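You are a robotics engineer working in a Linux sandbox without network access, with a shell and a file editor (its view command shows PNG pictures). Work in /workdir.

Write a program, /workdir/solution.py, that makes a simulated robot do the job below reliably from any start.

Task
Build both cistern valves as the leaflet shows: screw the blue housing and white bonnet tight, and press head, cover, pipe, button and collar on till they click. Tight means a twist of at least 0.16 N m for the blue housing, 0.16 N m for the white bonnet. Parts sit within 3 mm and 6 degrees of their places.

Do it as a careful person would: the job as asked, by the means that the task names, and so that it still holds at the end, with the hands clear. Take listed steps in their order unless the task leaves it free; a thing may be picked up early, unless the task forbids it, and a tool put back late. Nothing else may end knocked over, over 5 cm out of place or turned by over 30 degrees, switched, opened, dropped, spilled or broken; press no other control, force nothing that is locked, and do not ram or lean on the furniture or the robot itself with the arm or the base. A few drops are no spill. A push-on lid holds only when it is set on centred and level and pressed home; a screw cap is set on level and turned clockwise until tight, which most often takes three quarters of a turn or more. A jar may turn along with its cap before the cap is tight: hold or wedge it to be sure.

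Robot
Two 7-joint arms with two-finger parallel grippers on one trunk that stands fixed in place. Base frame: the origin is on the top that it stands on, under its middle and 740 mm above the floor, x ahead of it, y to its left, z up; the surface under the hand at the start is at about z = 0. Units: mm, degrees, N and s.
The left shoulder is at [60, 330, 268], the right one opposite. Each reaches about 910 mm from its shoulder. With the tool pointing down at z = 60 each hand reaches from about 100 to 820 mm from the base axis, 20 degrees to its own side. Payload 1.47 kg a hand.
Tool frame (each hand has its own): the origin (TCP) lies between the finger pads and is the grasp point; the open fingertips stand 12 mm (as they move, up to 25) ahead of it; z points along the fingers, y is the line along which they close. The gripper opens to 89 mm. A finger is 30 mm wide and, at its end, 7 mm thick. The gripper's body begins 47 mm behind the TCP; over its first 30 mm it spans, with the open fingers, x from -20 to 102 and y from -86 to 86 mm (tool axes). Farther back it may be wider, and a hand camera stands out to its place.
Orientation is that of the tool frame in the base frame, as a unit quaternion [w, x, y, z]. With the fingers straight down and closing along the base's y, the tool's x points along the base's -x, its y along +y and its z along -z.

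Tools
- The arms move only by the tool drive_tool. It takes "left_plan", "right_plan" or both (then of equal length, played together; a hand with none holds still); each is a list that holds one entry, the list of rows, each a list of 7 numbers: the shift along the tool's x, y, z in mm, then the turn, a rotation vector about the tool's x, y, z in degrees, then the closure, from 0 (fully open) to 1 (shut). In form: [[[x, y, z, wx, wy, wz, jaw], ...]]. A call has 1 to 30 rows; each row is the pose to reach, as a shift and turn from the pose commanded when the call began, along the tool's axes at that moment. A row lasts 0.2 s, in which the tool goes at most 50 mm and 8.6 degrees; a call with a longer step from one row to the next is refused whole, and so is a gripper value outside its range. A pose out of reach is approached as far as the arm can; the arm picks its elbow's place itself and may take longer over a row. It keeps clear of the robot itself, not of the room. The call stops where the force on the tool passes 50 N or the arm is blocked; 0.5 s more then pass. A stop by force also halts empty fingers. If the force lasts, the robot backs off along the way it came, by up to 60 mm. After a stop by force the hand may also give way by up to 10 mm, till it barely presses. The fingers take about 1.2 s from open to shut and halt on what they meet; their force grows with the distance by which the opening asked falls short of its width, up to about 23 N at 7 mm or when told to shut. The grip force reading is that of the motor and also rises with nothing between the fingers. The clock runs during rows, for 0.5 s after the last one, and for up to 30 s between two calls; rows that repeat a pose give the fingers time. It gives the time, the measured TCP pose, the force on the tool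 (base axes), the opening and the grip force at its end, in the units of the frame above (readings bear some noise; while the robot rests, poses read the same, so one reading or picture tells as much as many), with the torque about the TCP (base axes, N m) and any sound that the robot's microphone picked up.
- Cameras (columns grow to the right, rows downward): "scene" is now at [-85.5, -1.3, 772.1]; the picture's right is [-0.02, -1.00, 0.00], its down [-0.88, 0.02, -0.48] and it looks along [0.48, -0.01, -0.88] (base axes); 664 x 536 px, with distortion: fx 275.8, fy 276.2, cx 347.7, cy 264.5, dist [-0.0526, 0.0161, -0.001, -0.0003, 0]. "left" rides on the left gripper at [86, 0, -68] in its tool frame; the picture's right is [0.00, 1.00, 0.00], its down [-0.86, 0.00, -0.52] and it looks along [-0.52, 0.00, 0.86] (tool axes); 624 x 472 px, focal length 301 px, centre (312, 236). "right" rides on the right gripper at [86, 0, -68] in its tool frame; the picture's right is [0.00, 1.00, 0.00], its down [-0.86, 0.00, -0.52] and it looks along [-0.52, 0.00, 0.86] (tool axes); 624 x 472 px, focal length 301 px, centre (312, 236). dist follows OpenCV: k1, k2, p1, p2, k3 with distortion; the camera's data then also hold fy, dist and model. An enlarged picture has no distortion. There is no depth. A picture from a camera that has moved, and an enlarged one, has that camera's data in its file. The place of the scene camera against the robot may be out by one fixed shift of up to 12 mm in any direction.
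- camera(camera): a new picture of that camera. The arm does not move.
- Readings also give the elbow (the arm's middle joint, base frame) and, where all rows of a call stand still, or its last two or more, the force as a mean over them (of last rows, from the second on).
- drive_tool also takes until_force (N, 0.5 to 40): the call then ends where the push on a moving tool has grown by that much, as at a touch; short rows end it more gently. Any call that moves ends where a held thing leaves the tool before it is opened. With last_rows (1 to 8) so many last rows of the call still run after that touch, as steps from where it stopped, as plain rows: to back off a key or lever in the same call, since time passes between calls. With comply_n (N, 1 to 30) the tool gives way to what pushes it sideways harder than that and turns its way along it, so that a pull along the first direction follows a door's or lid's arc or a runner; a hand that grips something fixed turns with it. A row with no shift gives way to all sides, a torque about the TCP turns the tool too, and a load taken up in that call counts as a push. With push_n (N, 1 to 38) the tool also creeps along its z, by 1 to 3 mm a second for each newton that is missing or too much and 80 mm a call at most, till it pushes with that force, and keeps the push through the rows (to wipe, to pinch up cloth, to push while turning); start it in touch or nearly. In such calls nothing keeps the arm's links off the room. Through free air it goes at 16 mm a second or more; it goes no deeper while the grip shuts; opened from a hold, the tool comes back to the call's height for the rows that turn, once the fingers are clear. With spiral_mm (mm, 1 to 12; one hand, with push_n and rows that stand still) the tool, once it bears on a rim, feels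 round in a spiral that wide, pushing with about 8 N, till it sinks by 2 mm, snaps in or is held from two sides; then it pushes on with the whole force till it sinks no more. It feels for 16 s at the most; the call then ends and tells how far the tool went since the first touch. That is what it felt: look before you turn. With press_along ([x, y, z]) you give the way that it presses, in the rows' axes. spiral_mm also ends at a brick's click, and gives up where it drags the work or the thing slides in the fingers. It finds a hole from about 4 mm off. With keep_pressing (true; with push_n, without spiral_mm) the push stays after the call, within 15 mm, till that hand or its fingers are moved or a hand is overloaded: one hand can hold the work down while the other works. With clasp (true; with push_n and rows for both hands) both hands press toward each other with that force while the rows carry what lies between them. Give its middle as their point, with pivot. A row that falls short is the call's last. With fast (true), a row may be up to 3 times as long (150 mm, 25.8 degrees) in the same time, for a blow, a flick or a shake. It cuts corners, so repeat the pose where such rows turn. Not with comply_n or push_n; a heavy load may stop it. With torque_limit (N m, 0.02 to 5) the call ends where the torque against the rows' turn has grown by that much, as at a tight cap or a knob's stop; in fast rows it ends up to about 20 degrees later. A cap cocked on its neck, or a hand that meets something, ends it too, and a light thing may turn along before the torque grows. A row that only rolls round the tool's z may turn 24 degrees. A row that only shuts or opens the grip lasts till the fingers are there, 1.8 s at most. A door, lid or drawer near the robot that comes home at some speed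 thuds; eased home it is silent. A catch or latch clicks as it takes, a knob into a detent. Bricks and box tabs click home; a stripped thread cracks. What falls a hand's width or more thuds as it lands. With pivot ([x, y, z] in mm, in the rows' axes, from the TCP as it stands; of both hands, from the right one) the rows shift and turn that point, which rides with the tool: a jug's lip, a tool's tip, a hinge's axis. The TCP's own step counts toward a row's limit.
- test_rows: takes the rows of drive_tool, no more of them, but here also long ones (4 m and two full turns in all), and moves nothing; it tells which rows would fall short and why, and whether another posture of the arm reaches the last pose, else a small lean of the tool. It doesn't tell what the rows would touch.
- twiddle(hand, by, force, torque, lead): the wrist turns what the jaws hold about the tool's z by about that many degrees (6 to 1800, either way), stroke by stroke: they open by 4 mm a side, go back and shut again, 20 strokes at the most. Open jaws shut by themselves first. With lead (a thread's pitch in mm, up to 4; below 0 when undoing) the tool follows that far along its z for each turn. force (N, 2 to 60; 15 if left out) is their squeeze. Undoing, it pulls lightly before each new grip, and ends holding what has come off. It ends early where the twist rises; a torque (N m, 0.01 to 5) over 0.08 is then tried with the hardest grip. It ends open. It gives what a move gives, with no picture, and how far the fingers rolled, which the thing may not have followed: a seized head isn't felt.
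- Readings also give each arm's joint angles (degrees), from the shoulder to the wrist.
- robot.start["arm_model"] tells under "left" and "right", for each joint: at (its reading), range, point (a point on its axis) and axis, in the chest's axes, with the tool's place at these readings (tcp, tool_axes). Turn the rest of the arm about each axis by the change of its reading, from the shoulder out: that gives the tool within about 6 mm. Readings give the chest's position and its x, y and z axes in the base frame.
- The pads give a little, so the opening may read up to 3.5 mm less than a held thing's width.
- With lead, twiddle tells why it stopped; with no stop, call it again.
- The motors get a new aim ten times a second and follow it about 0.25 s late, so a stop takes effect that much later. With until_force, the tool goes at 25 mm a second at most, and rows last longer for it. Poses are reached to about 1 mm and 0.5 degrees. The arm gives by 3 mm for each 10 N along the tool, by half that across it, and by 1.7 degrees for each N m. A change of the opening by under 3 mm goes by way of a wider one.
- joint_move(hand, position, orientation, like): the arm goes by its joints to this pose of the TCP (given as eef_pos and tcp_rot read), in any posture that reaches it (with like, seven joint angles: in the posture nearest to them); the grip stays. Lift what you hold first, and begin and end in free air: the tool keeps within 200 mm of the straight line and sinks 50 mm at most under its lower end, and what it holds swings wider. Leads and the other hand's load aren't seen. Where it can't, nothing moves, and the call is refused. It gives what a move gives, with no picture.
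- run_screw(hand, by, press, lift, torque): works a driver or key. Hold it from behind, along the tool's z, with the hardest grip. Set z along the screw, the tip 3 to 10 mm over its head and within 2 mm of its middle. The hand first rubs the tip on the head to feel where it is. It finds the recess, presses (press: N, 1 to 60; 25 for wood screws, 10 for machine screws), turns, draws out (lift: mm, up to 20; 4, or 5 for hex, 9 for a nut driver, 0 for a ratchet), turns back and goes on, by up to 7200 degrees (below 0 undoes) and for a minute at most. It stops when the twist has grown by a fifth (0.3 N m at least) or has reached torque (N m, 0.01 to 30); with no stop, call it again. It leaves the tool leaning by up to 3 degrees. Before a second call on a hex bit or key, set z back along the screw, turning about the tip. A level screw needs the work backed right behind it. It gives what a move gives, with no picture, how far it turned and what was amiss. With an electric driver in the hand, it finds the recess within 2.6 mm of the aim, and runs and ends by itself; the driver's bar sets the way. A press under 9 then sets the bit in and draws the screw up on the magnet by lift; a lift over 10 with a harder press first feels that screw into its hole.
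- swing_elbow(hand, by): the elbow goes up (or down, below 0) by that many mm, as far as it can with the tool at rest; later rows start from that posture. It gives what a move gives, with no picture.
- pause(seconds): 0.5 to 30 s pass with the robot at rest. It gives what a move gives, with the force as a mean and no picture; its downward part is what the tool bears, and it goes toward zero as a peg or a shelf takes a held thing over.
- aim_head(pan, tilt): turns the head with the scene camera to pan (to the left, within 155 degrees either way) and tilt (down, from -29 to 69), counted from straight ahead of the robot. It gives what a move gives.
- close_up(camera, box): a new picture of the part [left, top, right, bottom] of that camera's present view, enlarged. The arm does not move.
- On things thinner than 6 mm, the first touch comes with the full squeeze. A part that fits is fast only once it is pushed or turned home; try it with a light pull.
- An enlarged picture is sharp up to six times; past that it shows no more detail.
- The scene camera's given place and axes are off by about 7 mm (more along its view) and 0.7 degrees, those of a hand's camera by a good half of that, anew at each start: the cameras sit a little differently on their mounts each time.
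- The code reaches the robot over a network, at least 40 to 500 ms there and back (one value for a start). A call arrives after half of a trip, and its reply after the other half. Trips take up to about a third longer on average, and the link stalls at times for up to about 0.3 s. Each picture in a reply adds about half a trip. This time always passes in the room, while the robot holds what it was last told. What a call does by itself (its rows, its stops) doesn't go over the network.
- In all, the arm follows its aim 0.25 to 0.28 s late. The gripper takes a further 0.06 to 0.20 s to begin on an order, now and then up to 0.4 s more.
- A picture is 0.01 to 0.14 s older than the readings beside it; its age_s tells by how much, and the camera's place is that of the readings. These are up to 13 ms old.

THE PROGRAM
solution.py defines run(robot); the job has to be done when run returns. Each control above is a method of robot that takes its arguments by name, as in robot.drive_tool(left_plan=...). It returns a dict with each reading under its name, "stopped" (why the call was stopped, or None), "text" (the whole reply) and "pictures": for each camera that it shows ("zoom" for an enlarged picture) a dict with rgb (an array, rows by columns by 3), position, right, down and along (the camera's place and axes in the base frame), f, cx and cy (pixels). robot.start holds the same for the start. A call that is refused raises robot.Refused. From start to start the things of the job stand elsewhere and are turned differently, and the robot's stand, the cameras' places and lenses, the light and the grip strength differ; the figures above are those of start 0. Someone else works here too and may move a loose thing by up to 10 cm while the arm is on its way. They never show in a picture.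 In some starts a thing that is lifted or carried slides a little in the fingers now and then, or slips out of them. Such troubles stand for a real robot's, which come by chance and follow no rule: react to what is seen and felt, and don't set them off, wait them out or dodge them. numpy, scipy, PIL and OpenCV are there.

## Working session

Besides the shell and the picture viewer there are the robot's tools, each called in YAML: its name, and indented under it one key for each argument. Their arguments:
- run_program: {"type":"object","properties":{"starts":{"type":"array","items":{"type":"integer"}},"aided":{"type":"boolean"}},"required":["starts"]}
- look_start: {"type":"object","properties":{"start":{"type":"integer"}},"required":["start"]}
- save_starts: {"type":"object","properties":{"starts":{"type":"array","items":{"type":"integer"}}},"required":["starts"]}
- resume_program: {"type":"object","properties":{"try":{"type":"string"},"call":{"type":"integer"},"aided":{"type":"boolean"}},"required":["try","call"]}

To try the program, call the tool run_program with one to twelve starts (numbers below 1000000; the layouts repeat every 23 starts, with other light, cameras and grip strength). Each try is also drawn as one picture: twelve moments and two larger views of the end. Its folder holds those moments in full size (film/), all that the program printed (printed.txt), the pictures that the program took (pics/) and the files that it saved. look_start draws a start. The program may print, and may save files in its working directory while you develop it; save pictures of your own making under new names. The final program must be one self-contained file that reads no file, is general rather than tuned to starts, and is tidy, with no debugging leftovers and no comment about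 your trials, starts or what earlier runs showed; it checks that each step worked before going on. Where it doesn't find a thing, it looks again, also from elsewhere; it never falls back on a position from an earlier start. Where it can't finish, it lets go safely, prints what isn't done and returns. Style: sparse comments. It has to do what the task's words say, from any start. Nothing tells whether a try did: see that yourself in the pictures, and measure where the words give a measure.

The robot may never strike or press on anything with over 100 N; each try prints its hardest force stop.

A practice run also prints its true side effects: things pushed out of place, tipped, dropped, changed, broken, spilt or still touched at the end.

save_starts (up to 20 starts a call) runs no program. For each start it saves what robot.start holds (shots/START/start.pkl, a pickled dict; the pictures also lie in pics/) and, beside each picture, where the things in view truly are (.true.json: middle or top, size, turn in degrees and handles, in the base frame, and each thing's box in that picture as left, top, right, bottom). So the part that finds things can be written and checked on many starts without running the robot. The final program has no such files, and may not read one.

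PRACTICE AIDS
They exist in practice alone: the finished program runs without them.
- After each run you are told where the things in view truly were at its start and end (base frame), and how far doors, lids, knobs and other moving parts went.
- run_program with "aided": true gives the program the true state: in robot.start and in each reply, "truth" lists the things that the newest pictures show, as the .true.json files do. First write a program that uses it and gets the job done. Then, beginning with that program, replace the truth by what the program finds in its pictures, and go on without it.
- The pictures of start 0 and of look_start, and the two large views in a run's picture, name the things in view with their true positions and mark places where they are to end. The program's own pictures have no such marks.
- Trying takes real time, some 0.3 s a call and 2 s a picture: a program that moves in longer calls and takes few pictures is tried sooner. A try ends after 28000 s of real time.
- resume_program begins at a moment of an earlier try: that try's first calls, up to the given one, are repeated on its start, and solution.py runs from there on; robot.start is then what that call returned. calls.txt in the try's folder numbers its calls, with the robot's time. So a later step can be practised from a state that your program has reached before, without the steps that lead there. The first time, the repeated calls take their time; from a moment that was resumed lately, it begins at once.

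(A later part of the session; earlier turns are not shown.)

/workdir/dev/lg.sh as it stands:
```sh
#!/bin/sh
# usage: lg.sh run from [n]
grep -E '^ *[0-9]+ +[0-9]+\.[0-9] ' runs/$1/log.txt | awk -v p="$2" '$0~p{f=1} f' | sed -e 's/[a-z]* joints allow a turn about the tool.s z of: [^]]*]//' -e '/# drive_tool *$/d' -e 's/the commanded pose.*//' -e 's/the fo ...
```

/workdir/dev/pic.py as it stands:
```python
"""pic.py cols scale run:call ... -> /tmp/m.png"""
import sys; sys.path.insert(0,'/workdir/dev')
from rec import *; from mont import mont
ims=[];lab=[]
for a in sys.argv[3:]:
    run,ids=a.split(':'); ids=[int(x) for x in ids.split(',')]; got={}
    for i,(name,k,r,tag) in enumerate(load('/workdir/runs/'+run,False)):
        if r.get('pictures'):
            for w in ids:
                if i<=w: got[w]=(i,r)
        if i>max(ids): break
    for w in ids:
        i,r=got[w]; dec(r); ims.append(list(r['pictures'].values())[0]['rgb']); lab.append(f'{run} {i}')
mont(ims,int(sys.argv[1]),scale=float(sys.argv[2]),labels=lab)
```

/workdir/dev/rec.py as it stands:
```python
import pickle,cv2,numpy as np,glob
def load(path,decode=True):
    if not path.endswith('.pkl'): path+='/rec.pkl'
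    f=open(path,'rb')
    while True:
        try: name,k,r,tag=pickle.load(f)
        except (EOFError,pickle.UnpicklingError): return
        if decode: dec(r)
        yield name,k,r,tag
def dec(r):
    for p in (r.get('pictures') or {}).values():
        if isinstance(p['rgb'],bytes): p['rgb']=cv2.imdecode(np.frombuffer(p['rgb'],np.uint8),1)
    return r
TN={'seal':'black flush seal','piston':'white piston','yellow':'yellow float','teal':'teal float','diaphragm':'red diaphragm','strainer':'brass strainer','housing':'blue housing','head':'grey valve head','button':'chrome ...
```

run_program:
  starts: [9,10,11,13,14,15]
  aided: true

```text
start 9: the program ran to its end; ended at 2808 s after 2130 calls; force stops 0; side effects: none; picture: runs/020_start9/film.png
truly, at the start (base frame, mm): black flush seal middle [353.0, 339.0, 5.0], turned -67.0 degrees; white piston middle [213.0, 371.0, 44.0], turned 42.0 degrees; yellow float middle [366.0, 532.0, 15.0], turned -155.0 degrees; orange push rod middle [370.0, 78.0, 59.0], turned -90.0 degrees; button spring middle [183.0, 289.0, 11.0], turned -22.0 degrees; teal float middle [374.0, -107.0, 23.0], turned -21.0 degrees; brass strainer middle [269.0, 19.0, 17.0], turned 70.0 degrees; red diaphragm middle [165.0, 245.0, 5.0], turned 151.0 degrees; blue housing middle [390.0, 234.0, 59.0], turned -53.0 degrees; grey valve head middle [453.0, 17.0, 15.0], turned 125.0 degrees; chrome push button middle [263.0, 602.0, 9.0], turned 11.0 degrees; button collar middle [271.0, 472.0, 21.0], turned -38.0 degrees; white bonnet middle [175.0, -174.0, 23.0], turned 4.0 degrees; green cover middle [337.0, -238.0, 9.0], turned 92.0 degrees; purple refill pipe middle [174.0, 54.0, 30.0], turned -46.0 degrees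; leaflet middle [629.0, 123.0, 133.0], turned -89.0 degrees
truly, at the end (base frame, mm): black flush seal middle [348.0, 297.0, 5.0], turned -143.0 degrees; white piston middle [275.0, 339.0, 44.0], turned 13.0 degrees; yellow float middle [371.0, 282.0, 29.0], turned 155.0 degrees; orange push rod middle [283.0, 120.0, 34.0], turned -113.0 degrees; button spring middle [183.0, 289.0, 11.0], turned -22.0 degrees; teal float middle [414.0, -237.0, 23.0], turned 141.0 degrees; brass strainer middle [281.0, -90.0, 17.0], turned 4.0 degrees; red diaphragm middle [525.0, 496.0, 5.0], turned -174.0 degrees; blue housing middle [392.0, 233.0, 59.0], turned -53.0 degrees; grey valve head middle [501.0, 44.0, 15.0], turned 110.0 degrees; chrome push button middle [354.0, 252.0, 9.0], turned -7.0 degrees; white bonnet middle [175.0, -174.0, 23.0], turned 4.0 degrees; green cover middle [337.0, -238.0, 9.0], turned 92.0 degrees; purple refill pipe middle [-40.0, 139.0, 12.0], turned 145.0 degrees
CRASH
15 undone

start 10: the program ran to its end; ended at 2000 s after 984 calls; force stops 0; side effects: valve bezel on the floor; picture: runs/020_start10/film.png
truly, at the start (base frame, mm): black flush seal middle [323.0, 309.0, 5.0], turned 92.0 degrees; white piston middle [508.0, 108.0, 44.0], turned -60.0 degrees; yellow float middle [137.0, 140.0, 15.0], turned -105.0 degrees; orange push rod middle [420.0, -172.0, 59.0], turned -90.0 degrees; button spring middle [265.0, 221.0, 11.0], turned -135.0 degrees; teal float middle [204.0, -94.0, 23.0], turned -70.0 degrees; brass strainer middle [411.0, 36.0, 17.0], turned 171.0 degrees; red diaphragm middle [126.0, -165.0, 5.0], turned 136.0 degrees; blue housing middle [107.0, -62.0, 59.0], turned 87.0 degrees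; grey valve head middle [416.0, 237.0, 15.0], turned -79.0 degrees; chrome push button middle [304.0, 43.0, 9.0], turned -122.0 degrees; button collar middle [201.0, 22.0, 21.0], turned 122.0 degrees; white bonnet middle [297.0, -379.0, 23.0], turned 87.0 degrees; green cover middle [441.0, -300.0, 9.0], turned 69.0 degrees; purple refill pipe middle [411.0, -70.0, 30.0], turned -99.0 degrees
truly, at the end (base frame, mm): black flush seal middle [323.0, 309.0, 5.0], turned 92.0 degrees; white piston middle [508.0, 108.0, 44.0], turned -60.0 degrees; yellow float middle [137.0, 140.0, 15.0], turned -105.0 degrees; orange push rod middle [420.0, -172.0, 59.0], turned -90.0 degrees; button spring middle [265.0, 221.0, 11.0], turned -135.0 degrees; teal float middle [205.0, -94.0, 23.0], turned -70.0 degrees; brass strainer middle [411.0, 36.0, 17.0], turned 171.0 degrees; red diaphragm middle [133.0, -146.0, 5.0], turned 146.0 degrees; blue housing middle [123.0, -222.0, 28.0], turned 103.0 degrees; grey valve head middle [416.0, 237.0, 15.0], turned -79.0 degrees; chrome push button middle [304.0, 43.0, 9.0], turned -122.0 degrees; white bonnet middle [297.0, -379.0, 23.0], turned 87.0 degrees; green cover middle [441.0, -300.0, 9.0], turned 69.0 degrees; purple refill pipe middle [411.0, -70.0, 30.0], turned -99.0 degrees
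CRASH
15 undone

start 11: the program ran to its end; ended at 2575 s after 1302 calls; force stops 0; side effects: none; picture: runs/020_start11/film.png
truly, at the start (base frame, mm): black flush seal middle [482.0, 235.0, 5.0], turned -114.0 degrees; white piston middle [246.0, 96.0, 44.0], turned -164.0 degrees; yellow float middle [306.0, 307.0, 15.0], turned -18.0 degrees; orange push rod middle [420.0, -122.0, 59.0], turned -90.0 degrees; button spring middle [402.0, 70.0, 11.0], turned 148.0 degrees; teal float middle [172.0, -387.0, 23.0], turned 125.0 degrees; brass strainer middle [456.0, -276.0, 17.0], turned -124.0 degrees; red diaphragm middle [280.0, -214.0, 5.0], turned 149.0 degrees; blue housing middle [404.0, -5.0, 59.0], turned 160.0 degrees; grey valve head middle [332.0, 139.0, 15.0], turned 28.0 degrees; chrome push button middle [189.0, 262.0, 9.0], turned 179.0 degrees; button collar middle [166.0, 86.0, 21.0], turned 17.0 degrees; white bonnet middle [196.0, -221.0, 23.0], turned -95.0 degrees; green cover middle [338.0, -274.0, 9.0], turned -10.0 degrees; purple refill pipe middle [383.0, -84.0, 30.0], turned -56.0 degrees; leaflet middle [647.0, -81.0, 133.0], turned -79.0 degrees
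truly, at the end (base frame, mm): black flush seal middle [482.0, 234.0, 5.0], turned -115.0 degrees; white piston middle [469.0, 242.0, 21.0], turned 131.0 degrees; yellow float middle [306.0, 307.0, 15.0], turned -18.0 degrees; orange push rod middle [420.0, -122.0, 59.0], turned -90.0 degrees; button spring middle [339.0, 38.0, 41.0], turned 147.0 degrees; teal float middle [360.0, -354.0, 27.0], turned 132.0 degrees; brass strainer middle [456.0, -276.0, 17.0], turned -124.0 degrees; red diaphragm middle [348.0, -387.0, 5.0], turned -144.0 degrees; blue housing middle [404.0, -5.0, 59.0], turned 160.0 degrees; grey valve head middle [430.0, 390.0, 15.0], turned 9.0 degrees; chrome push button middle [354.0, 176.0, 9.0], turned 119.0 degrees; button collar middle [166.0, 86.0, 21.0], turned 17.0 degrees; white bonnet middle [196.0, -221.0, 23.0], turned -95.0 degrees; green cover middle [318.0, -141.0, 39.0], turned 21.0 degrees; purple refill pipe middle [519.0, -420.0, 30.0], turned -107.0 degrees; leaflet middle [647.0, -81.0, 133.0], turned -79.0 degrees
CRASH
15 undone

start 13: the program ran to its end; ended at 2277 s after 1537 calls; force stops 1, the hardest at 50 N; side effects: none; picture: runs/020_start13/film.png
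truly, at the start (base frame, mm): black flush seal middle [481.0, 261.0, 5.0], turned 163.0 degrees; white piston middle [405.0, 284.0, 44.0], turned 150.0 degrees; yellow float middle [169.0, 381.0, 15.0], turned -111.0 degrees; orange push rod middle [420.0, 128.0, 59.0], turned -90.0 degrees; button spring middle [173.0, 281.0, 11.0], turned 84.0 degrees; teal float middle [473.0, 127.0, 23.0], turned 79.0 degrees; brass strainer middle [306.0, -26.0, 17.0], turned -141.0 degrees; red diaphragm middle [264.0, -36.0, 5.0], turned -167.0 degrees; blue housing middle [531.0, 549.0, 59.0], turned 69.0 degrees; grey valve head middle [338.0, 425.0, 15.0], turned -19.0 degrees; chrome push button middle [295.0, 520.0, 9.0], turned 178.0 degrees; button collar middle [427.0, 443.0, 21.0], turned -62.0 degrees; white bonnet middle [90.0, -145.0, 23.0], turned 41.0 degrees; green cover middle [376.0, 201.0, 9.0], turned -49.0 degrees; purple refill pipe middle [163.0, 36.0, 30.0], turned 37.0 degrees; leaflet middle [651.0, 126.0, 133.0], turned -82.0 degrees
truly, at the end (base frame, mm): black flush seal middle [469.0, 262.0, 5.0], turned 169.0 degrees; white piston middle [407.0, 287.0, 44.0], turned 149.0 degrees; yellow float middle [242.0, 550.0, 15.0], turned 100.0 degrees; orange push rod middle [160.0, 2.0, 4.0], turned -50.0 degrees; button spring middle [399.0, -31.0, 11.0], turned -30.0 degrees; teal float middle [382.0, 244.0, 27.0], turned 0.0 degrees; brass strainer middle [340.0, -119.0, 17.0], turned -139.0 degrees; red diaphragm middle [183.0, 82.0, 5.0], turned 155.0 degrees; blue housing middle [371.0, 419.0, 59.0], turned 88.0 degrees; grey valve head middle [252.0, -61.0, 15.0], turned -121.0 degrees; chrome push button middle [295.0, 542.0, 9.0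], turned 170.0 degrees; button collar middle [443.0, 450.0, 21.0], turned -65.0 degrees; white bonnet middle [90.0, -225.0, 23.0], turned 41.0 degrees; green cover middle [376.0, 200.0, 9.0], turned -48.0 degrees; purple refill pipe middle [490.0, 419.0, 30.0], turned -5.0 degrees
15 undone

start 14: the program ran to its end; ended at 2677 s after 1614 calls; force stops 0; side effects: none; picture: runs/020_start14/film.png
truly, at the start (base frame, mm): black flush seal middle [368.0, 127.0, 5.0], turned -169.0 degrees; white piston middle [218.0, 175.0, 44.0], turned 11.0 degrees; yellow float middle [296.0, 206.0, 15.0], turned -57.0 degrees; orange push rod middle [370.0, -122.0, 59.0], turned -90.0 degrees; button spring middle [256.0, -260.0, 11.0], turned -11.0 degrees; teal float middle [137.0, -137.0, 23.0], turned -134.0 degrees; brass strainer middle [205.0, -201.0, 17.0], turned -59.0 degrees; red diaphragm middle [427.0, -42.0, 5.0], turned -147.0 degrees; blue housing middle [328.0, 3.0, 59.0], turned -7.0 degrees; grey valve head middle [206.0, 318.0, 15.0], turned -125.0 degrees; chrome push button middle [289.0, 326.0, 9.0], turned 103.0 degrees; button collar middle [-5.0, 103.0, 21.0], turned 45.0 degrees; white bonnet middle [104.0, -230.0, 23.0], turned -108.0 degrees; green cover middle [388.0, -302.0, 9.0], turned -159.0 degrees; purple refill pipe middle [313.0, -78.0, 30.0], turned -16.0 degrees; leaflet middle [612.0, 62.0, 133.0], turned -106.0 degrees
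truly, at the end (base frame, mm): black flush seal middle [368.0, 127.0, 5.0], turned -170.0 degrees; white piston middle [218.0, 176.0, 44.0], turned 11.0 degrees; yellow float middle [296.0, 206.0, 15.0], turned -58.0 degrees; orange push rod middle [236.0, 159.0, 4.0], turned 141.0 degrees; button spring middle [256.0, -260.0, 11.0], turned -11.0 degrees; teal float middle [139.0, -139.0, 23.0], turned -133.0 degrees; red diaphragm middle [280.0, -78.0, 35.0], turned -139.0 degrees; blue housing middle [325.0, -97.0, 28.0], turned -1.0 degrees; grey valve head middle [206.0, 318.0, 15.0], turned -125.0 degrees; chrome push button middle [519.0, -270.0, 15.0], turned -140.0 degrees; button collar middle [-5.0, 103.0, 21.0], turned 45.0 degrees; white bonnet middle [519.0, -421.0, 23.0], turned 76.0 degrees; purple refill pipe middle [301.0, -121.0, 56.0], turned -29.0 degrees
CRASH
15 undone

start 15: the program ran to its end; ended at 2516 s after 1554 calls; force stops 0; side effects: none; picture: runs/020_start15/film.png
truly, at the start (base frame, mm): black flush seal middle [88.0, 201.0, 5.0], turned -121.0 degrees; white piston middle [203.0, 376.0, 44.0], turned 138.0 degrees; orange push rod middle [370.0, 78.0, 59.0], turned -90.0 degrees; button spring middle [453.0, 496.0, 11.0], turned -175.0 degrees; teal float middle [279.0, -91.0, 23.0], turned -84.0 degrees; brass strainer middle [129.0, -41.0, 17.0], turned 124.0 degrees; red diaphragm middle [349.0, 169.0, 5.0], turned -143.0 degrees; blue housing middle [248.0, 467.0, 59.0], turned 155.0 degrees; grey valve head middle [321.0, 285.0, 15.0], turned 13.0 degrees; chrome push button middle [339.0, 436.0, 9.0], turned -46.0 degrees; button collar middle [470.0, 380.0, 21.0], turned 42.0 degrees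; white bonnet middle [88.0, -118.0, 23.0], turned 162.0 degrees; green cover middle [101.0, 120.0, 9.0], turned -66.0 degrees; purple refill pipe middle [406.0, -189.0, 30.0], turned -44.0 degrees; leaflet middle [605.0, 71.0, 133.0], turned -108.0 degrees
truly, at the end (base frame, mm): black flush seal middle [88.0, 201.0, 5.0], turned -121.0 degrees; white piston middle [-59.0, 333.0, 17.0], turned 159.0 degrees; yellow float middle [293.0, 341.0, 15.0], turned -145.0 degrees; orange push rod middle [370.0, 78.0, 59.0], turned -90.0 degrees; button spring middle [466.0, 345.0, 11.0], turned 159.0 degrees; teal float middle [279.0, -91.0, 23.0], turned -84.0 degrees; brass strainer middle [160.0, -28.0, 17.0], turned 179.0 degrees; red diaphragm middle [350.0, 169.0, 5.0], turned -143.0 degrees; blue housing middle [402.0, 419.0, 59.0], turned 106.0 degrees; grey valve head middle [322.0, 284.0, 15.0], turned 13.0 degrees; chrome push button middle [328.0, 185.0, 9.0], turned 75.0 degrees; button collar middle [520.0, 386.0, 21.0], turned 50.0 degrees; white bonnet middle [109.0, -116.0, 23.0], turned 162.0 degrees; green cover middle [30.0, 196.0, 9.0], turned -79.0 degrees; purple refill pipe middle [370.0, -241.0, 30.0], turned 45.0 degrees
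CRASH
15 undone
```

```bash
cd /workdir; for d in runs/020_*; do echo == $d; grep -E 'DROPPED|RESULT|RECOVERED|Error|= sightings.*-> \(<' $d/log.txt | grep -E 'DROPPED|RESULT|RECOVERED|Error' | sed -E 's/^ *([0-9]+) +[0-9.]+ +/\1 /' | awk '/DROPPED/{printf "%s || ", $0; next} {print}' | sed -E 's/DROPPED [a-z ]* at //; s/ lean [0-9.]*> \|\|/>/' | cut -c1-200; done
```

```text
== runs/020_start10
76 <collar [272.4, -22.5, 214.6]> 826 RESULT FAIL collar  TRUE [-588.0, 867.0] z[-751.0, -681.0] tilt 81
842 <housing [278.3, -44.2, 169.4]>     if _S['out'] and _time.time() - _S['rec'].t0 > _S.get('cap', 3000): raise SystemError('dev time cap')
SystemError: dev time cap
== runs/020_start11
76 <cover [310.9, -124.2, 193.9]> 94 RESULT ok cover steps 1 <cover [319.7, -147.5, 30.0] lean 0.0>  TRUE [319.0, -147.0] z[30.0, 48.0] tilt 0
108 <seal [482.6, 234.5, 135.5]> 126 RESULT ok seal steps 1 <seal [481.3, 234.1, 0.0] lean 0.0>  TRUE [481.0, 234.0] z[0.0, 9.0] tilt 0
139 <head [295.5, 10.0, 169.4]> 209 RESULT ok head steps 3 <head [430.4, 389.6, 0.0] lean 0.0>  TRUE [430.0, 390.0] z[0.0, 30.0] tilt 0
224 <piston [279.5, 39.1, 169.3]> 1047 RESULT FAIL piston  TRUE [469.0, 242.0] z[-5.0, 47.0] tilt 91
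1060 <diaphragm [295.3, -95.0, 179.0]> 1078 RESULT ok diaphragm steps 1 <diaphragm [348.6, -386.8, 0.0] lean 0.0>  TRUE [348.0, -387.0] z[0.0, 9.0] tilt 180
1092 <teal float [313.8, -139.6, 169.5]> 1150 RESULT ok teal float steps 1 <teal float [363.1, -350.9, 0.0] lean 0.0>  TRUE [360.0, -354.0] z[-2.0, 56.0] tilt 12
1165 <button [289.9, 140.1, 193.8]> 1183 RESULT ok button steps 1 <button [354.5, 176.1, 0.0] lean 0.0>  TRUE [354.0, 176.0] z[0.0, 18.0] tilt 0
1197 <spring [320.5, 26.4, 209.0]>     if _S['out'] and _time.time() - _S['rec'].t0 > _S.get('cap', 3000): raise SystemError('dev time cap')
SystemError: dev time cap
== runs/020_start13
84 <pipe [277.5, 84.2, 169.6]> 131 RESULT ok pipe steps 2 <pipe [489.6, 418.9, 0.0] lean 0.0>  TRUE [490.0, 419.0] z[0.0, 60.0] tilt 0
145 <rod [323.4, 238.7, 186.7]> 173 RECOVERED (held for post) rod <hold left [-14.5, 0.0, 24.1] 89.8>  TRUE [337.0, 282.0] z[169.0, 180.0] tilt 90
190 RESULT ok rod steps 2 <rod [119.8, -32.4, 3.9] lean 90.0>  TRUE [160.0, 2.0] z[-2.0, 10.0] tilt 90
204 <spring [283.4, 273.4, 191.1]> 343 RESULT ok spring steps 5 <spring [399.4, -31.3, 0.0] lean 0.0>  TRUE [399.0, -31.0] z[0.0, 22.0] tilt 180
357 <head [328.5, 336.5, 168.1]> 375 RESULT ok head steps 1 <head [341.1, 426.5, 0.0] lean 0.0>  TRUE [341.0, 427.0] z[0.0, 30.0] tilt 0
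387 <teal float [473.0, 126.8, 73.0]> 1209 RESULT FAIL teal float  TRUE [374.0, 252.0] z[-7.0, 59.0] tilt 90
1229 <strainer [311.3, 86.4, 169.0]> 1275 RESULT ok strainer steps 2 <strainer [340.9, -119.5, 0.0] lean 0.0>  TRUE [340.0, -119.0] z[0.0, 34.0] tilt 0
1289 <diaphragm [289.9, 29.7, 173.3]> 1307 RESULT ok diaphragm steps 1 <diaphragm [183.3, 82.0, 0.0] lean 0.0>  TRUE [183.0, 82.0] z[0.0, 9.0] tilt 0
1337 <yellow float [294.2, 293.3, 169.2]> 1439 RESULT FAIL yellow float  TRUE [278.0, 356.0] z[-2.0, 45.0] tilt 90
1452 <housing [347.5, 281.2, 169.6]> 1498 RESULT ok housing steps 2 <housing [371.0, 419.2, 0.0] lean 0.0>  TRUE [371.0, 419.0] z[0.0, 118.0] tilt 0
1517 <seal [406.8, 255.2, 169.8]> 1535 RESULT ok seal steps 1 <seal [469.0, 261.7, 0.0] lean 0.0>  TRUE [469.0, 262.0] z[0.0, 9.0] tilt 0
== runs/020_start14
77 <bonnet [203.7, -110.8, 174.2]> 148 RESULT ok bonnet steps 3 <bonnet [519.0, -421.3, 0.0] lean 0.0>  TRUE [519.0, -421.0] z[0.0, 46.0] tilt 0
163 <rod [314.9, -70.8, 177.8]> 435 RECOVERED (held for post) rod <hold left [-3.6, 0.0, 29.4] 70.0>  TRUE [334.0, -91.0] z[169.0, 180.0] tilt 90
451 RESULT ok rod steps 6 <rod [240.8, 85.2, 3.9] lean 90.0>  TRUE [281.0, 120.0] z[-1.0, 9.0] tilt 90
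465 <cover [346.4, -197.8, 180.5]> 535 RESULT ok cover steps 3 <cover [399.3, -330.1, 0.0] lean 0.0>  TRUE [400.0, -330.0] z[0.0, 18.0] tilt 0
549 <diaphragm [244.4, -95.3, 179.0]> 567 RESULT ok diaphragm steps 1 <diaphragm [284.3, -78.0, 30.0] lean 0.0>  TRUE [285.0, -78.0] z[30.0, 39.0] tilt 0
582 <button [244.5, 9.7, 222.0]> 760 RESULT FAIL button  TRUE [519.0, -270.0] z[-6.0, 35.0] tilt 90
774 <strainer [244.4, -95.3, 169.4]> 844 RESULT ok strainer steps 3 <strainer [339.6, -419.4, 0.0] lean 0.0>  TRUE [340.0, -420.0] z[0.0, 34.0] tilt 180
859 <housing [273.5, -2.8, 169.3]> 933 RESULT FAIL housing  TRUE [324.0, -97.0] z[-10.0, 66.0] tilt 90
946 <pipe [244.4, -150.3, 169.4]>     if _S['out'] and _time.time() - _S['rec'].t0 > _S.get('cap', 3000): raise SystemError('dev time cap')
SystemError: dev time cap
== runs/020_start15
78 <yellow float [278.4, 319.9, 169.3]> 96 RESULT ok yellow float steps 1 <yellow float [291.4, 337.5, 0.0] lean 0.0>  TRUE [291.0, 338.0] z[0.0, 30.0] tilt 180
109 <spring [355.1, 267.5, 202.6]> 127 RESULT ok spring steps 1 <spring [467.2, 344.7, 0.0] lean 0.0>  TRUE [466.0, 345.0] z[0.0, 22.0] tilt 0
140 <cover [205.2, 111.0, 181.4]> 158 RESULT ok cover steps 1 <cover [30.6, 195.7, 0.0] lean 0.0>  TRUE [30.0, 196.0] z[0.0, 18.0] tilt 0
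172 <button [278.3, 231.7, 214.0]> 1107 RESULT FAIL button  TRUE [306.0, 265.0] z[30.0, 48.0] tilt 0
1122 <strainer [245.2, 104.4, 169.4]> 1227 RESULT ok strainer steps 5 <strainer [160.8, -28.4, 0.0] lean 0.0>  TRUE [160.0, -28.0] z[0.0, 34.0] tilt 0
1240 <pipe [385.7, -121.9, 169.0]> 1284 RESULT ok pipe steps 2 <pipe [370.2, -241.7, 0.0] lean 0.0>  TRUE [370.0, -241.0] z[0.0, 60.0] tilt 0
1304 <housing [248.0, 466.7, 169.2]> 1386 RESULT ok housing steps 3 <housing [402.1, 419.1, 0.0] lean 0.0>  TRUE [402.0, 419.0] z[0.0, 118.0] tilt 0
1401 <bonnet [88.1, -119.1, 51.5]> 1421 RESULT ok bonnet steps 1 <bonnet [109.1, -116.4, 0.0] lean 0.0>  TRUE [109.0, -116.0] z[0.0, 46.0] tilt 0
1437 <piston [279.5, 309.6, 169.1]>     if _S['out'] and _time.time() - _S['rec'].t0 > _S.get('cap', 3000): raise SystemError('dev time cap')
SystemError: dev time cap
== runs/020_start9
75 <seal [307.6, 258.1, 169.3]> 93 RESULT ok seal steps 1 <seal [347.9, 297.2, 0.0] lean 0.0>  TRUE [348.0, 297.0] z[0.0, 9.0] tilt 180
107 <piston [277.7, 328.3, 168.8]> 125 RESULT ok piston steps 1 <piston [275.3, 339.8, 0.0] lean 0.0>  TRUE [275.0, 339.0] z[0.0, 87.0] tilt 0
138 <teal float [290.9, 36.6, 169.9]> 195 RESULT ok teal float steps 1 <teal float [413.6, -236.1, 0.0] lean 0.0>  TRUE [414.0, -237.0] z[0.0, 45.0] tilt 0
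216 <strainer [244.7, 105.6, 169.4]> 289 RESULT ok strainer steps 3 <strainer [281.2, -89.1, 0.0] lean 0.0>  TRUE [281.0, -90.0] z[0.0, 34.0] tilt 180
303 <button [274.9, 229.8, 218.0]> 321 RESULT ok button steps 1 <button [352.9, 253.3, 0.0] lean 0.0>  TRUE [351.0, 253.0] z[0.0, 18.0] tilt 0
334 <rod [328.1, 134.8, 176.4]> 1153 RESULT FAIL rod  TRUE [283.0, 120.0] z[28.0, 40.0] tilt 90
1169 <diaphragm [246.1, 111.8, 178.4]> 1227 RESULT ok diaphragm steps 1 <diaphragm [524.3, 496.2, 0.0] lean 0.0>  TRUE [525.0, 496.0] z[0.0, 9.0] tilt 180
1242 <pipe [223.1, 50.8, 169.0]> 2056 RESULT FAIL pipe  TRUE [-40.0, 139.0] z[-5.0, 28.0] tilt 95
2070 <head [399.9, 77.7, 168.3]> 2088 RESULT ok head steps 1 <head [500.9, 44.5, 0.0] lean 0.0>  TRUE [501.0, 44.0] z[0.0, 30.0] tilt 0
2101 <yellow float [298.7, 245.1, 169.4]>     if _S['out'] and _time.time() - _S['rec'].t0 > _S.get('cap', 3000): raise SystemError('dev time cap')
SystemError: dev time cap
```

```bash
cd /workdir; f() { echo "=== $1 $2"; dev/lg.sh $1 "TRIAL $2" 400 190 | awk '/DROPPED/{f=1} /RESULT/{if(f){print; exit}} f' | grep -vE '> (circle|survey|recover|step|search)|< (circle|survey)|! |find_on_post.*False|test_rows|placing' | head -${3:-14}; }; f 020_start11 piston 7; f 020_start13 'teal' 7; f 020_start13 yellow 16; f 020_start14 button 22;  f 020_start14 housing 10; f 020_start15 button 7; f 020_start9 rod 7; f 020_start9 pipe 6
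```

```text
=== 020_start11 piston
 224  382.4 DROPPED piston at <piston [279.5, 39.1, 169.3] lean 0.0>
 233  395.9   = sightings piston (. . .) -> (<piston [297.4, -94.3, 30.0] lean 0.0>)  TRUE [469.0, 242.0] z[-5.0, 47.0] tilt 91 (17s)
 233  395.9   > examine <piston [297.4, -94.3, 30.0] lean 0.0>
 235  418.1     = straighten -> None  
 245  434.1   < examine -> False None TRUE [469.0, 242.0] z[-5.0, 47.0] tilt 91 (28s)
 285  495.7   = sightings piston [15] -> ()  TRUE [469.0, 242.0] z[-5.0, 47.0] tilt 91 (44s)
 329  581.9   = sightings piston [29] -> ()  TRUE [469.0, 242.0] z[-5.0, 47.0] tilt 91 (46s)
=== 020_start13 teal
 387  579.7 DROPPED teal float at <teal float [473.0, 126.8, 73.0] lean 0.0>
 397  590.3   = sightings teal float (. . .) -> ()  TRUE [374.0, 252.0] z[-7.0, 59.0] tilt 90 (12s)
 436  647.4   = sightings teal float [15] -> ()  TRUE [374.0, 252.0] z[-7.0, 59.0] tilt 90 (36s)
 480  716.5   = sightings teal float [29] -> (<teal float [368.5, 273.8, 26.9] lean 90.0>)  TRUE [374.0, 252.0] z[-7.0, 59.0] tilt 90 (32s)
 480  716.5   > examine <teal float [368.5, 273.8, 26.9] lean 90.0>
 490  755.1   < examine -> False None TRUE [374.0, 252.0] z[-7.0, 59.0] tilt 90 (23s)
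 490  755.1 PRINT Setback: the teal float was not found
=== 020_start13 yellow
1337 1985.2 DROPPED yellow float at <yellow float [294.2, 293.3, 169.2] lean 0.1>
1346 1996.3   = sightings yellow float (. . .) -> (<yellow float [264.5, 352.0, 21.5] lean 90.0>)  TRUE [278.0, 356.0] z[-2.0, 45.0] tilt 90 
1346 1996.3   > examine <yellow float [264.5, 352.0, 21.5] lean 90.0>
1355 2007.2   < examine -> True <yellow float [264.1, 352.2, 21.5] lean 90.0> TRUE [278.0, 356.0] z[-2.0, 45.0] tilt 90 (12s)
1355 2007.2  = picking <yellow float [264.1, 352.2, 21.5] lean 90.0> stand -> None refusals 0 
1355 2007.2  = picking <yellow float [264.1, 352.2, 21.5] lean 90.0> lie -> None refusals 0 
1357 2007.2  = picking <head [341.1, 426.5, 0.0] lean 0.0> stand -> <move <hold left [0.0, 0.0, 31.6] 0.0> ([341.1, 426.5, 31.6] 129.93 0.00) open 73 c2> refusals 0 
1357 2007.2  > pick <move <hold left [0.0, 0.0, 31.6] 0.0> ([341.1, 426.5, 31.6] 129.93 0.00) open 73 c2> .
1360 2015.1   = confirm <head [341.1, 426.5, 0.0] lean 0.0> -> <head [341.3, 427.2, 0.0] lean 0.0>  ag(0.85 0.64 1.00) TRUE [341.0, 428.0] z[0.0, 30.0] tilt 0 
1364 2020.3  < pick -> None <head [340.8, 426.8, 0.0] lean 0.1> F[0.5, 0.4, 0.6] w56.3 g21.4 (11s)
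1365 2021.9  > set_down stand
1368 2026.9   = track <head [249.0, -58.1, 17.4] lean 0.1> -> None  ag(0.56 0.59 1.00) TRUE [249.0, -57.0] z[17.0, 47.0] tilt 0 
1369 2029.9   # drive_tool stopped in row 8 (left hand): UNTIL; 
1371 2032.1   > examine <head [251.8, -61.3, -0.0] lean 0.0>
1374 2040.3     = straighten -> None  
1384 2054.8   < examine -> True <head [252.0, -61.5, 0.0] lean 0.0> TRUE [252.0, -61.0] z[0.0, 30.0] tilt 0 (25s)
=== 020_start14 button
 582  937.4 DROPPED button at <button [244.5, 9.7, 222.0] lean 0.0>
 591  949.6   = sightings button (. . .) -> [6]  TRUE [338.0, 46.0] z[-3.0, 32.0] tilt 90 (11s)
 591  949.6   > examine <button [257.0, -83.2, 44.7] lean 90.0>
 602  978.1   < examine -> False None TRUE [338.0, 46.0] z[-3.0, 32.0] tilt 90 (19s)
 602  978.1   > examine <button [252.8, 5.6, 30.0] lean 0.0>
 613  999.6   < examine -> False None TRUE [338.0, 46.0] z[-3.0, 32.0] tilt 90 (12s)
 613  999.6   > examine <button [345.7, 40.7, 14.7] lean 90.0>
 622 1011.7   < examine -> True <button [346.0, 41.6, 14.7] lean 90.0> TRUE [338.0, 46.0] z[-3.0, 32.0] tilt 90 (8s)
 622 1011.7  = picking <button [346.0, 41.6, 14.7] lean 90.0> stand -> None refusals 0 
 622 1011.7  = picking <button [346.0, 41.6, 14.7] lean 90.0> lie -> None refusals 0 
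 624 1011.7  = picking <housing [327.7, 2.7, 0.0] lean 0.0> stand -> <move <hold left [0.0, 0.0, 108.8] 0.0> ([327.7, 2.7, 108.8] 59.94 0.00) open 72 c2> refusals 0 
 624 1011.7  > pick <move <hold left [0.0, 0.0, 108.8] 0.0> ([327.7, 2.7, 108.8] 59.94 0.00) open 72 c2> .
 627 1021.0   = confirm <housing [327.7, 2.7, 0.0] lean 0.0> -> <housing [327.7, 2.8, 0.0] lean 0.0>  ag(0.90 0.78 1.00) TRUE [328.0, 3.0] z[0.0, 118.0] tilt 0 
 631 1027.0  < pick -> None <housing [327.2, 3.1, 0.0] lean 0.1> F[-0.5, -0.1, -0.1] w55.7 g27.3 (6s)
 632 1028.8  > set_down stand
 635 1031.0   = track <housing [370.7, -30.9, 23.7] lean 0.3> -> None  ag(0.59 0.70 1.00) TRUE [371.0, -29.0] z[23.0, 142.0] tilt 0 
 636 1034.6   # drive_tool stopped in row 10 (left hand): UNTIL; 
 638 1037.0   > examine <housing [370.4, -28.7, 0.0] lean 0.0>
 650 1058.5   < examine -> True <housing [370.7, -27.6, 0.0] lean 0.0> TRUE [371.0, -28.0] z[0.0, 118.0] tilt 0 (17s)
 650 1058.5  = picking <button [346.0, 41.6, 14.7] lean 90.0> stand -> None refusals 0 
 652 1058.5  = picking <button [346.0, 41.6, 14.7] lean 90.0> lie -> <move <hold right [3.1, 0.0, 15.7] 70.0> ([343.8, 42.7, 30.6] -27.57 -20.00) open 46 c2> refusals 0 (4s)
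 652 1058.5  > pick <move <hold right [3.1, 0.0, 15.7] 70.0> ([343.8, 42.7, 30.6] -27.57 -20.00) open 46 c2> .
=== 020_start14 housing
 859 1372.9 DROPPED housing at <housing [273.5, -2.8, 169.3] lean 0.0>
 868 1384.9   = sightings housing (. . .) -> (<housing [323.5, -38.6, 28.6] lean 90.4>)  TRUE [324.0, -97.0] z[-10.0, 66.0] tilt 90 (4s)
 868 1384.9   > examine <housing [323.5, -38.6, 28.6] lean 90.4>
 879 1406.9   < examine -> True <housing [323.9, -38.4, 28.6] lean 90.4> TRUE [324.0, -97.0] z[-10.0, 66.0] tilt 90 (13s)
 879 1406.9  = picking <housing [323.9, -38.4, 28.6] lean 90.4> stand -> None refusals 0 
 879 1406.9  = picking <housing [323.9, -38.4, 28.6] lean 90.4> lie -> None refusals 0 
 879 1406.9 PRINT Setback: no grip on the housing was found
 888 1422.6   = sightings housing (. . .) -> (<housing [323.6, -38.7, 28.6] lean 90.4>)  TRUE [324.0, -97.0] z[-10.0, 66.0] tilt 90 (7s)
 888 1422.6   > examine <housing [323.6, -38.7, 28.6] lean 90.4>
 897 1436.0   < examine -> True <housing [323.9, -38.2, 28.6] lean 90.4> TRUE [324.0, -97.0] z[-10.0, 66.0] tilt 90 (13s)
=== 020_start15 button
 172  271.0 DROPPED button at <button [278.3, 231.7, 214.0] lean 0.0>
 181  282.9   = sightings button (. . .) -> (<button [249.9, 218.1, 30.0] lean 0.0>)  TRUE [306.0, 265.0] z[30.0, 48.0] tilt 0 (7s)
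 181  282.9   > examine <button [249.9, 218.1, 30.0] lean 0.0>
 190  300.2   < examine -> False None TRUE [306.0, 265.0] z[30.0, 48.0] tilt 0 (15s)
 228  345.0   = sightings button [15] -> (<button [260.5, 102.5, 30.0] lean 0.0> <button [250.2, 218.5, 30.0] lean 0.0>)  TRUE [306.0, 265.0] z[30.0, 48.0] tilt 0 (25s)
 228  345.0   > examine <button [260.5, 102.5, 30.0] lean 0.0>
 239  378.8   < examine -> False None TRUE [306.0, 265.0] z[30.0, 48.0] tilt 0 (25s)
=== 020_start9 rod
 334  468.5 DROPPED rod at <rod [328.1, 134.8, 176.4] lean 0.3>
 343  479.6   = sightings rod (. . .) -> (<rod [230.1, 132.7, 33.9] lean 90.0>)  TRUE [283.0, 120.0] z[28.0, 40.0] tilt 90 
 343  479.6   > examine <rod [230.1, 132.7, 33.9] lean 90.0>
 352  491.6   < examine -> False None TRUE [283.0, 120.0] z[28.0, 40.0] tilt 90 (11s)
 390  535.1   = sightings rod [15] -> ()  TRUE [283.0, 120.0] z[28.0, 40.0] tilt 90 (8s)
 434  588.3   = sightings rod [29] -> (<rod [235.5, 146.0, 33.9] lean 90.0>)  TRUE [283.0, 120.0] z[28.0, 40.0] tilt 90 (11s)
 434  588.3 PRINT Setback: the rod was not found
=== 020_start9 pipe
1242 1681.1 DROPPED pipe at <pipe [223.1, 50.8, 169.0] lean 0.0>
1251 1692.2   = sightings pipe (. . .) -> (<pipe [-11.7, 129.6, 14.5] lean 95.4>)  TRUE [-40.0, 139.0] z[-5.0, 28.0] tilt 95 
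1251 1692.2   > examine <pipe [-11.7, 129.6, 14.5] lean 95.4>
1259 1703.0   < examine -> False None TRUE [-40.0, 139.0] z[-5.0, 28.0] tilt 95 (13s)
1297 1748.0   = sightings pipe [15] -> (<pipe [-11.9, 129.5, 14.5] lean 95.4>)  TRUE [-40.0, 139.0] z[-5.0, 28.0] tilt 95 
1321 1777.0    = straighten -> None  
```

```bash
cd /workdir; python3 dev/pic.py 4 0.62 020_start11:228,231,233,1205 020_start13:392,397,484,490 020_start15:176,181,1441,1446 020_start9:338,346,352,1259
```

```text
(no output)
```

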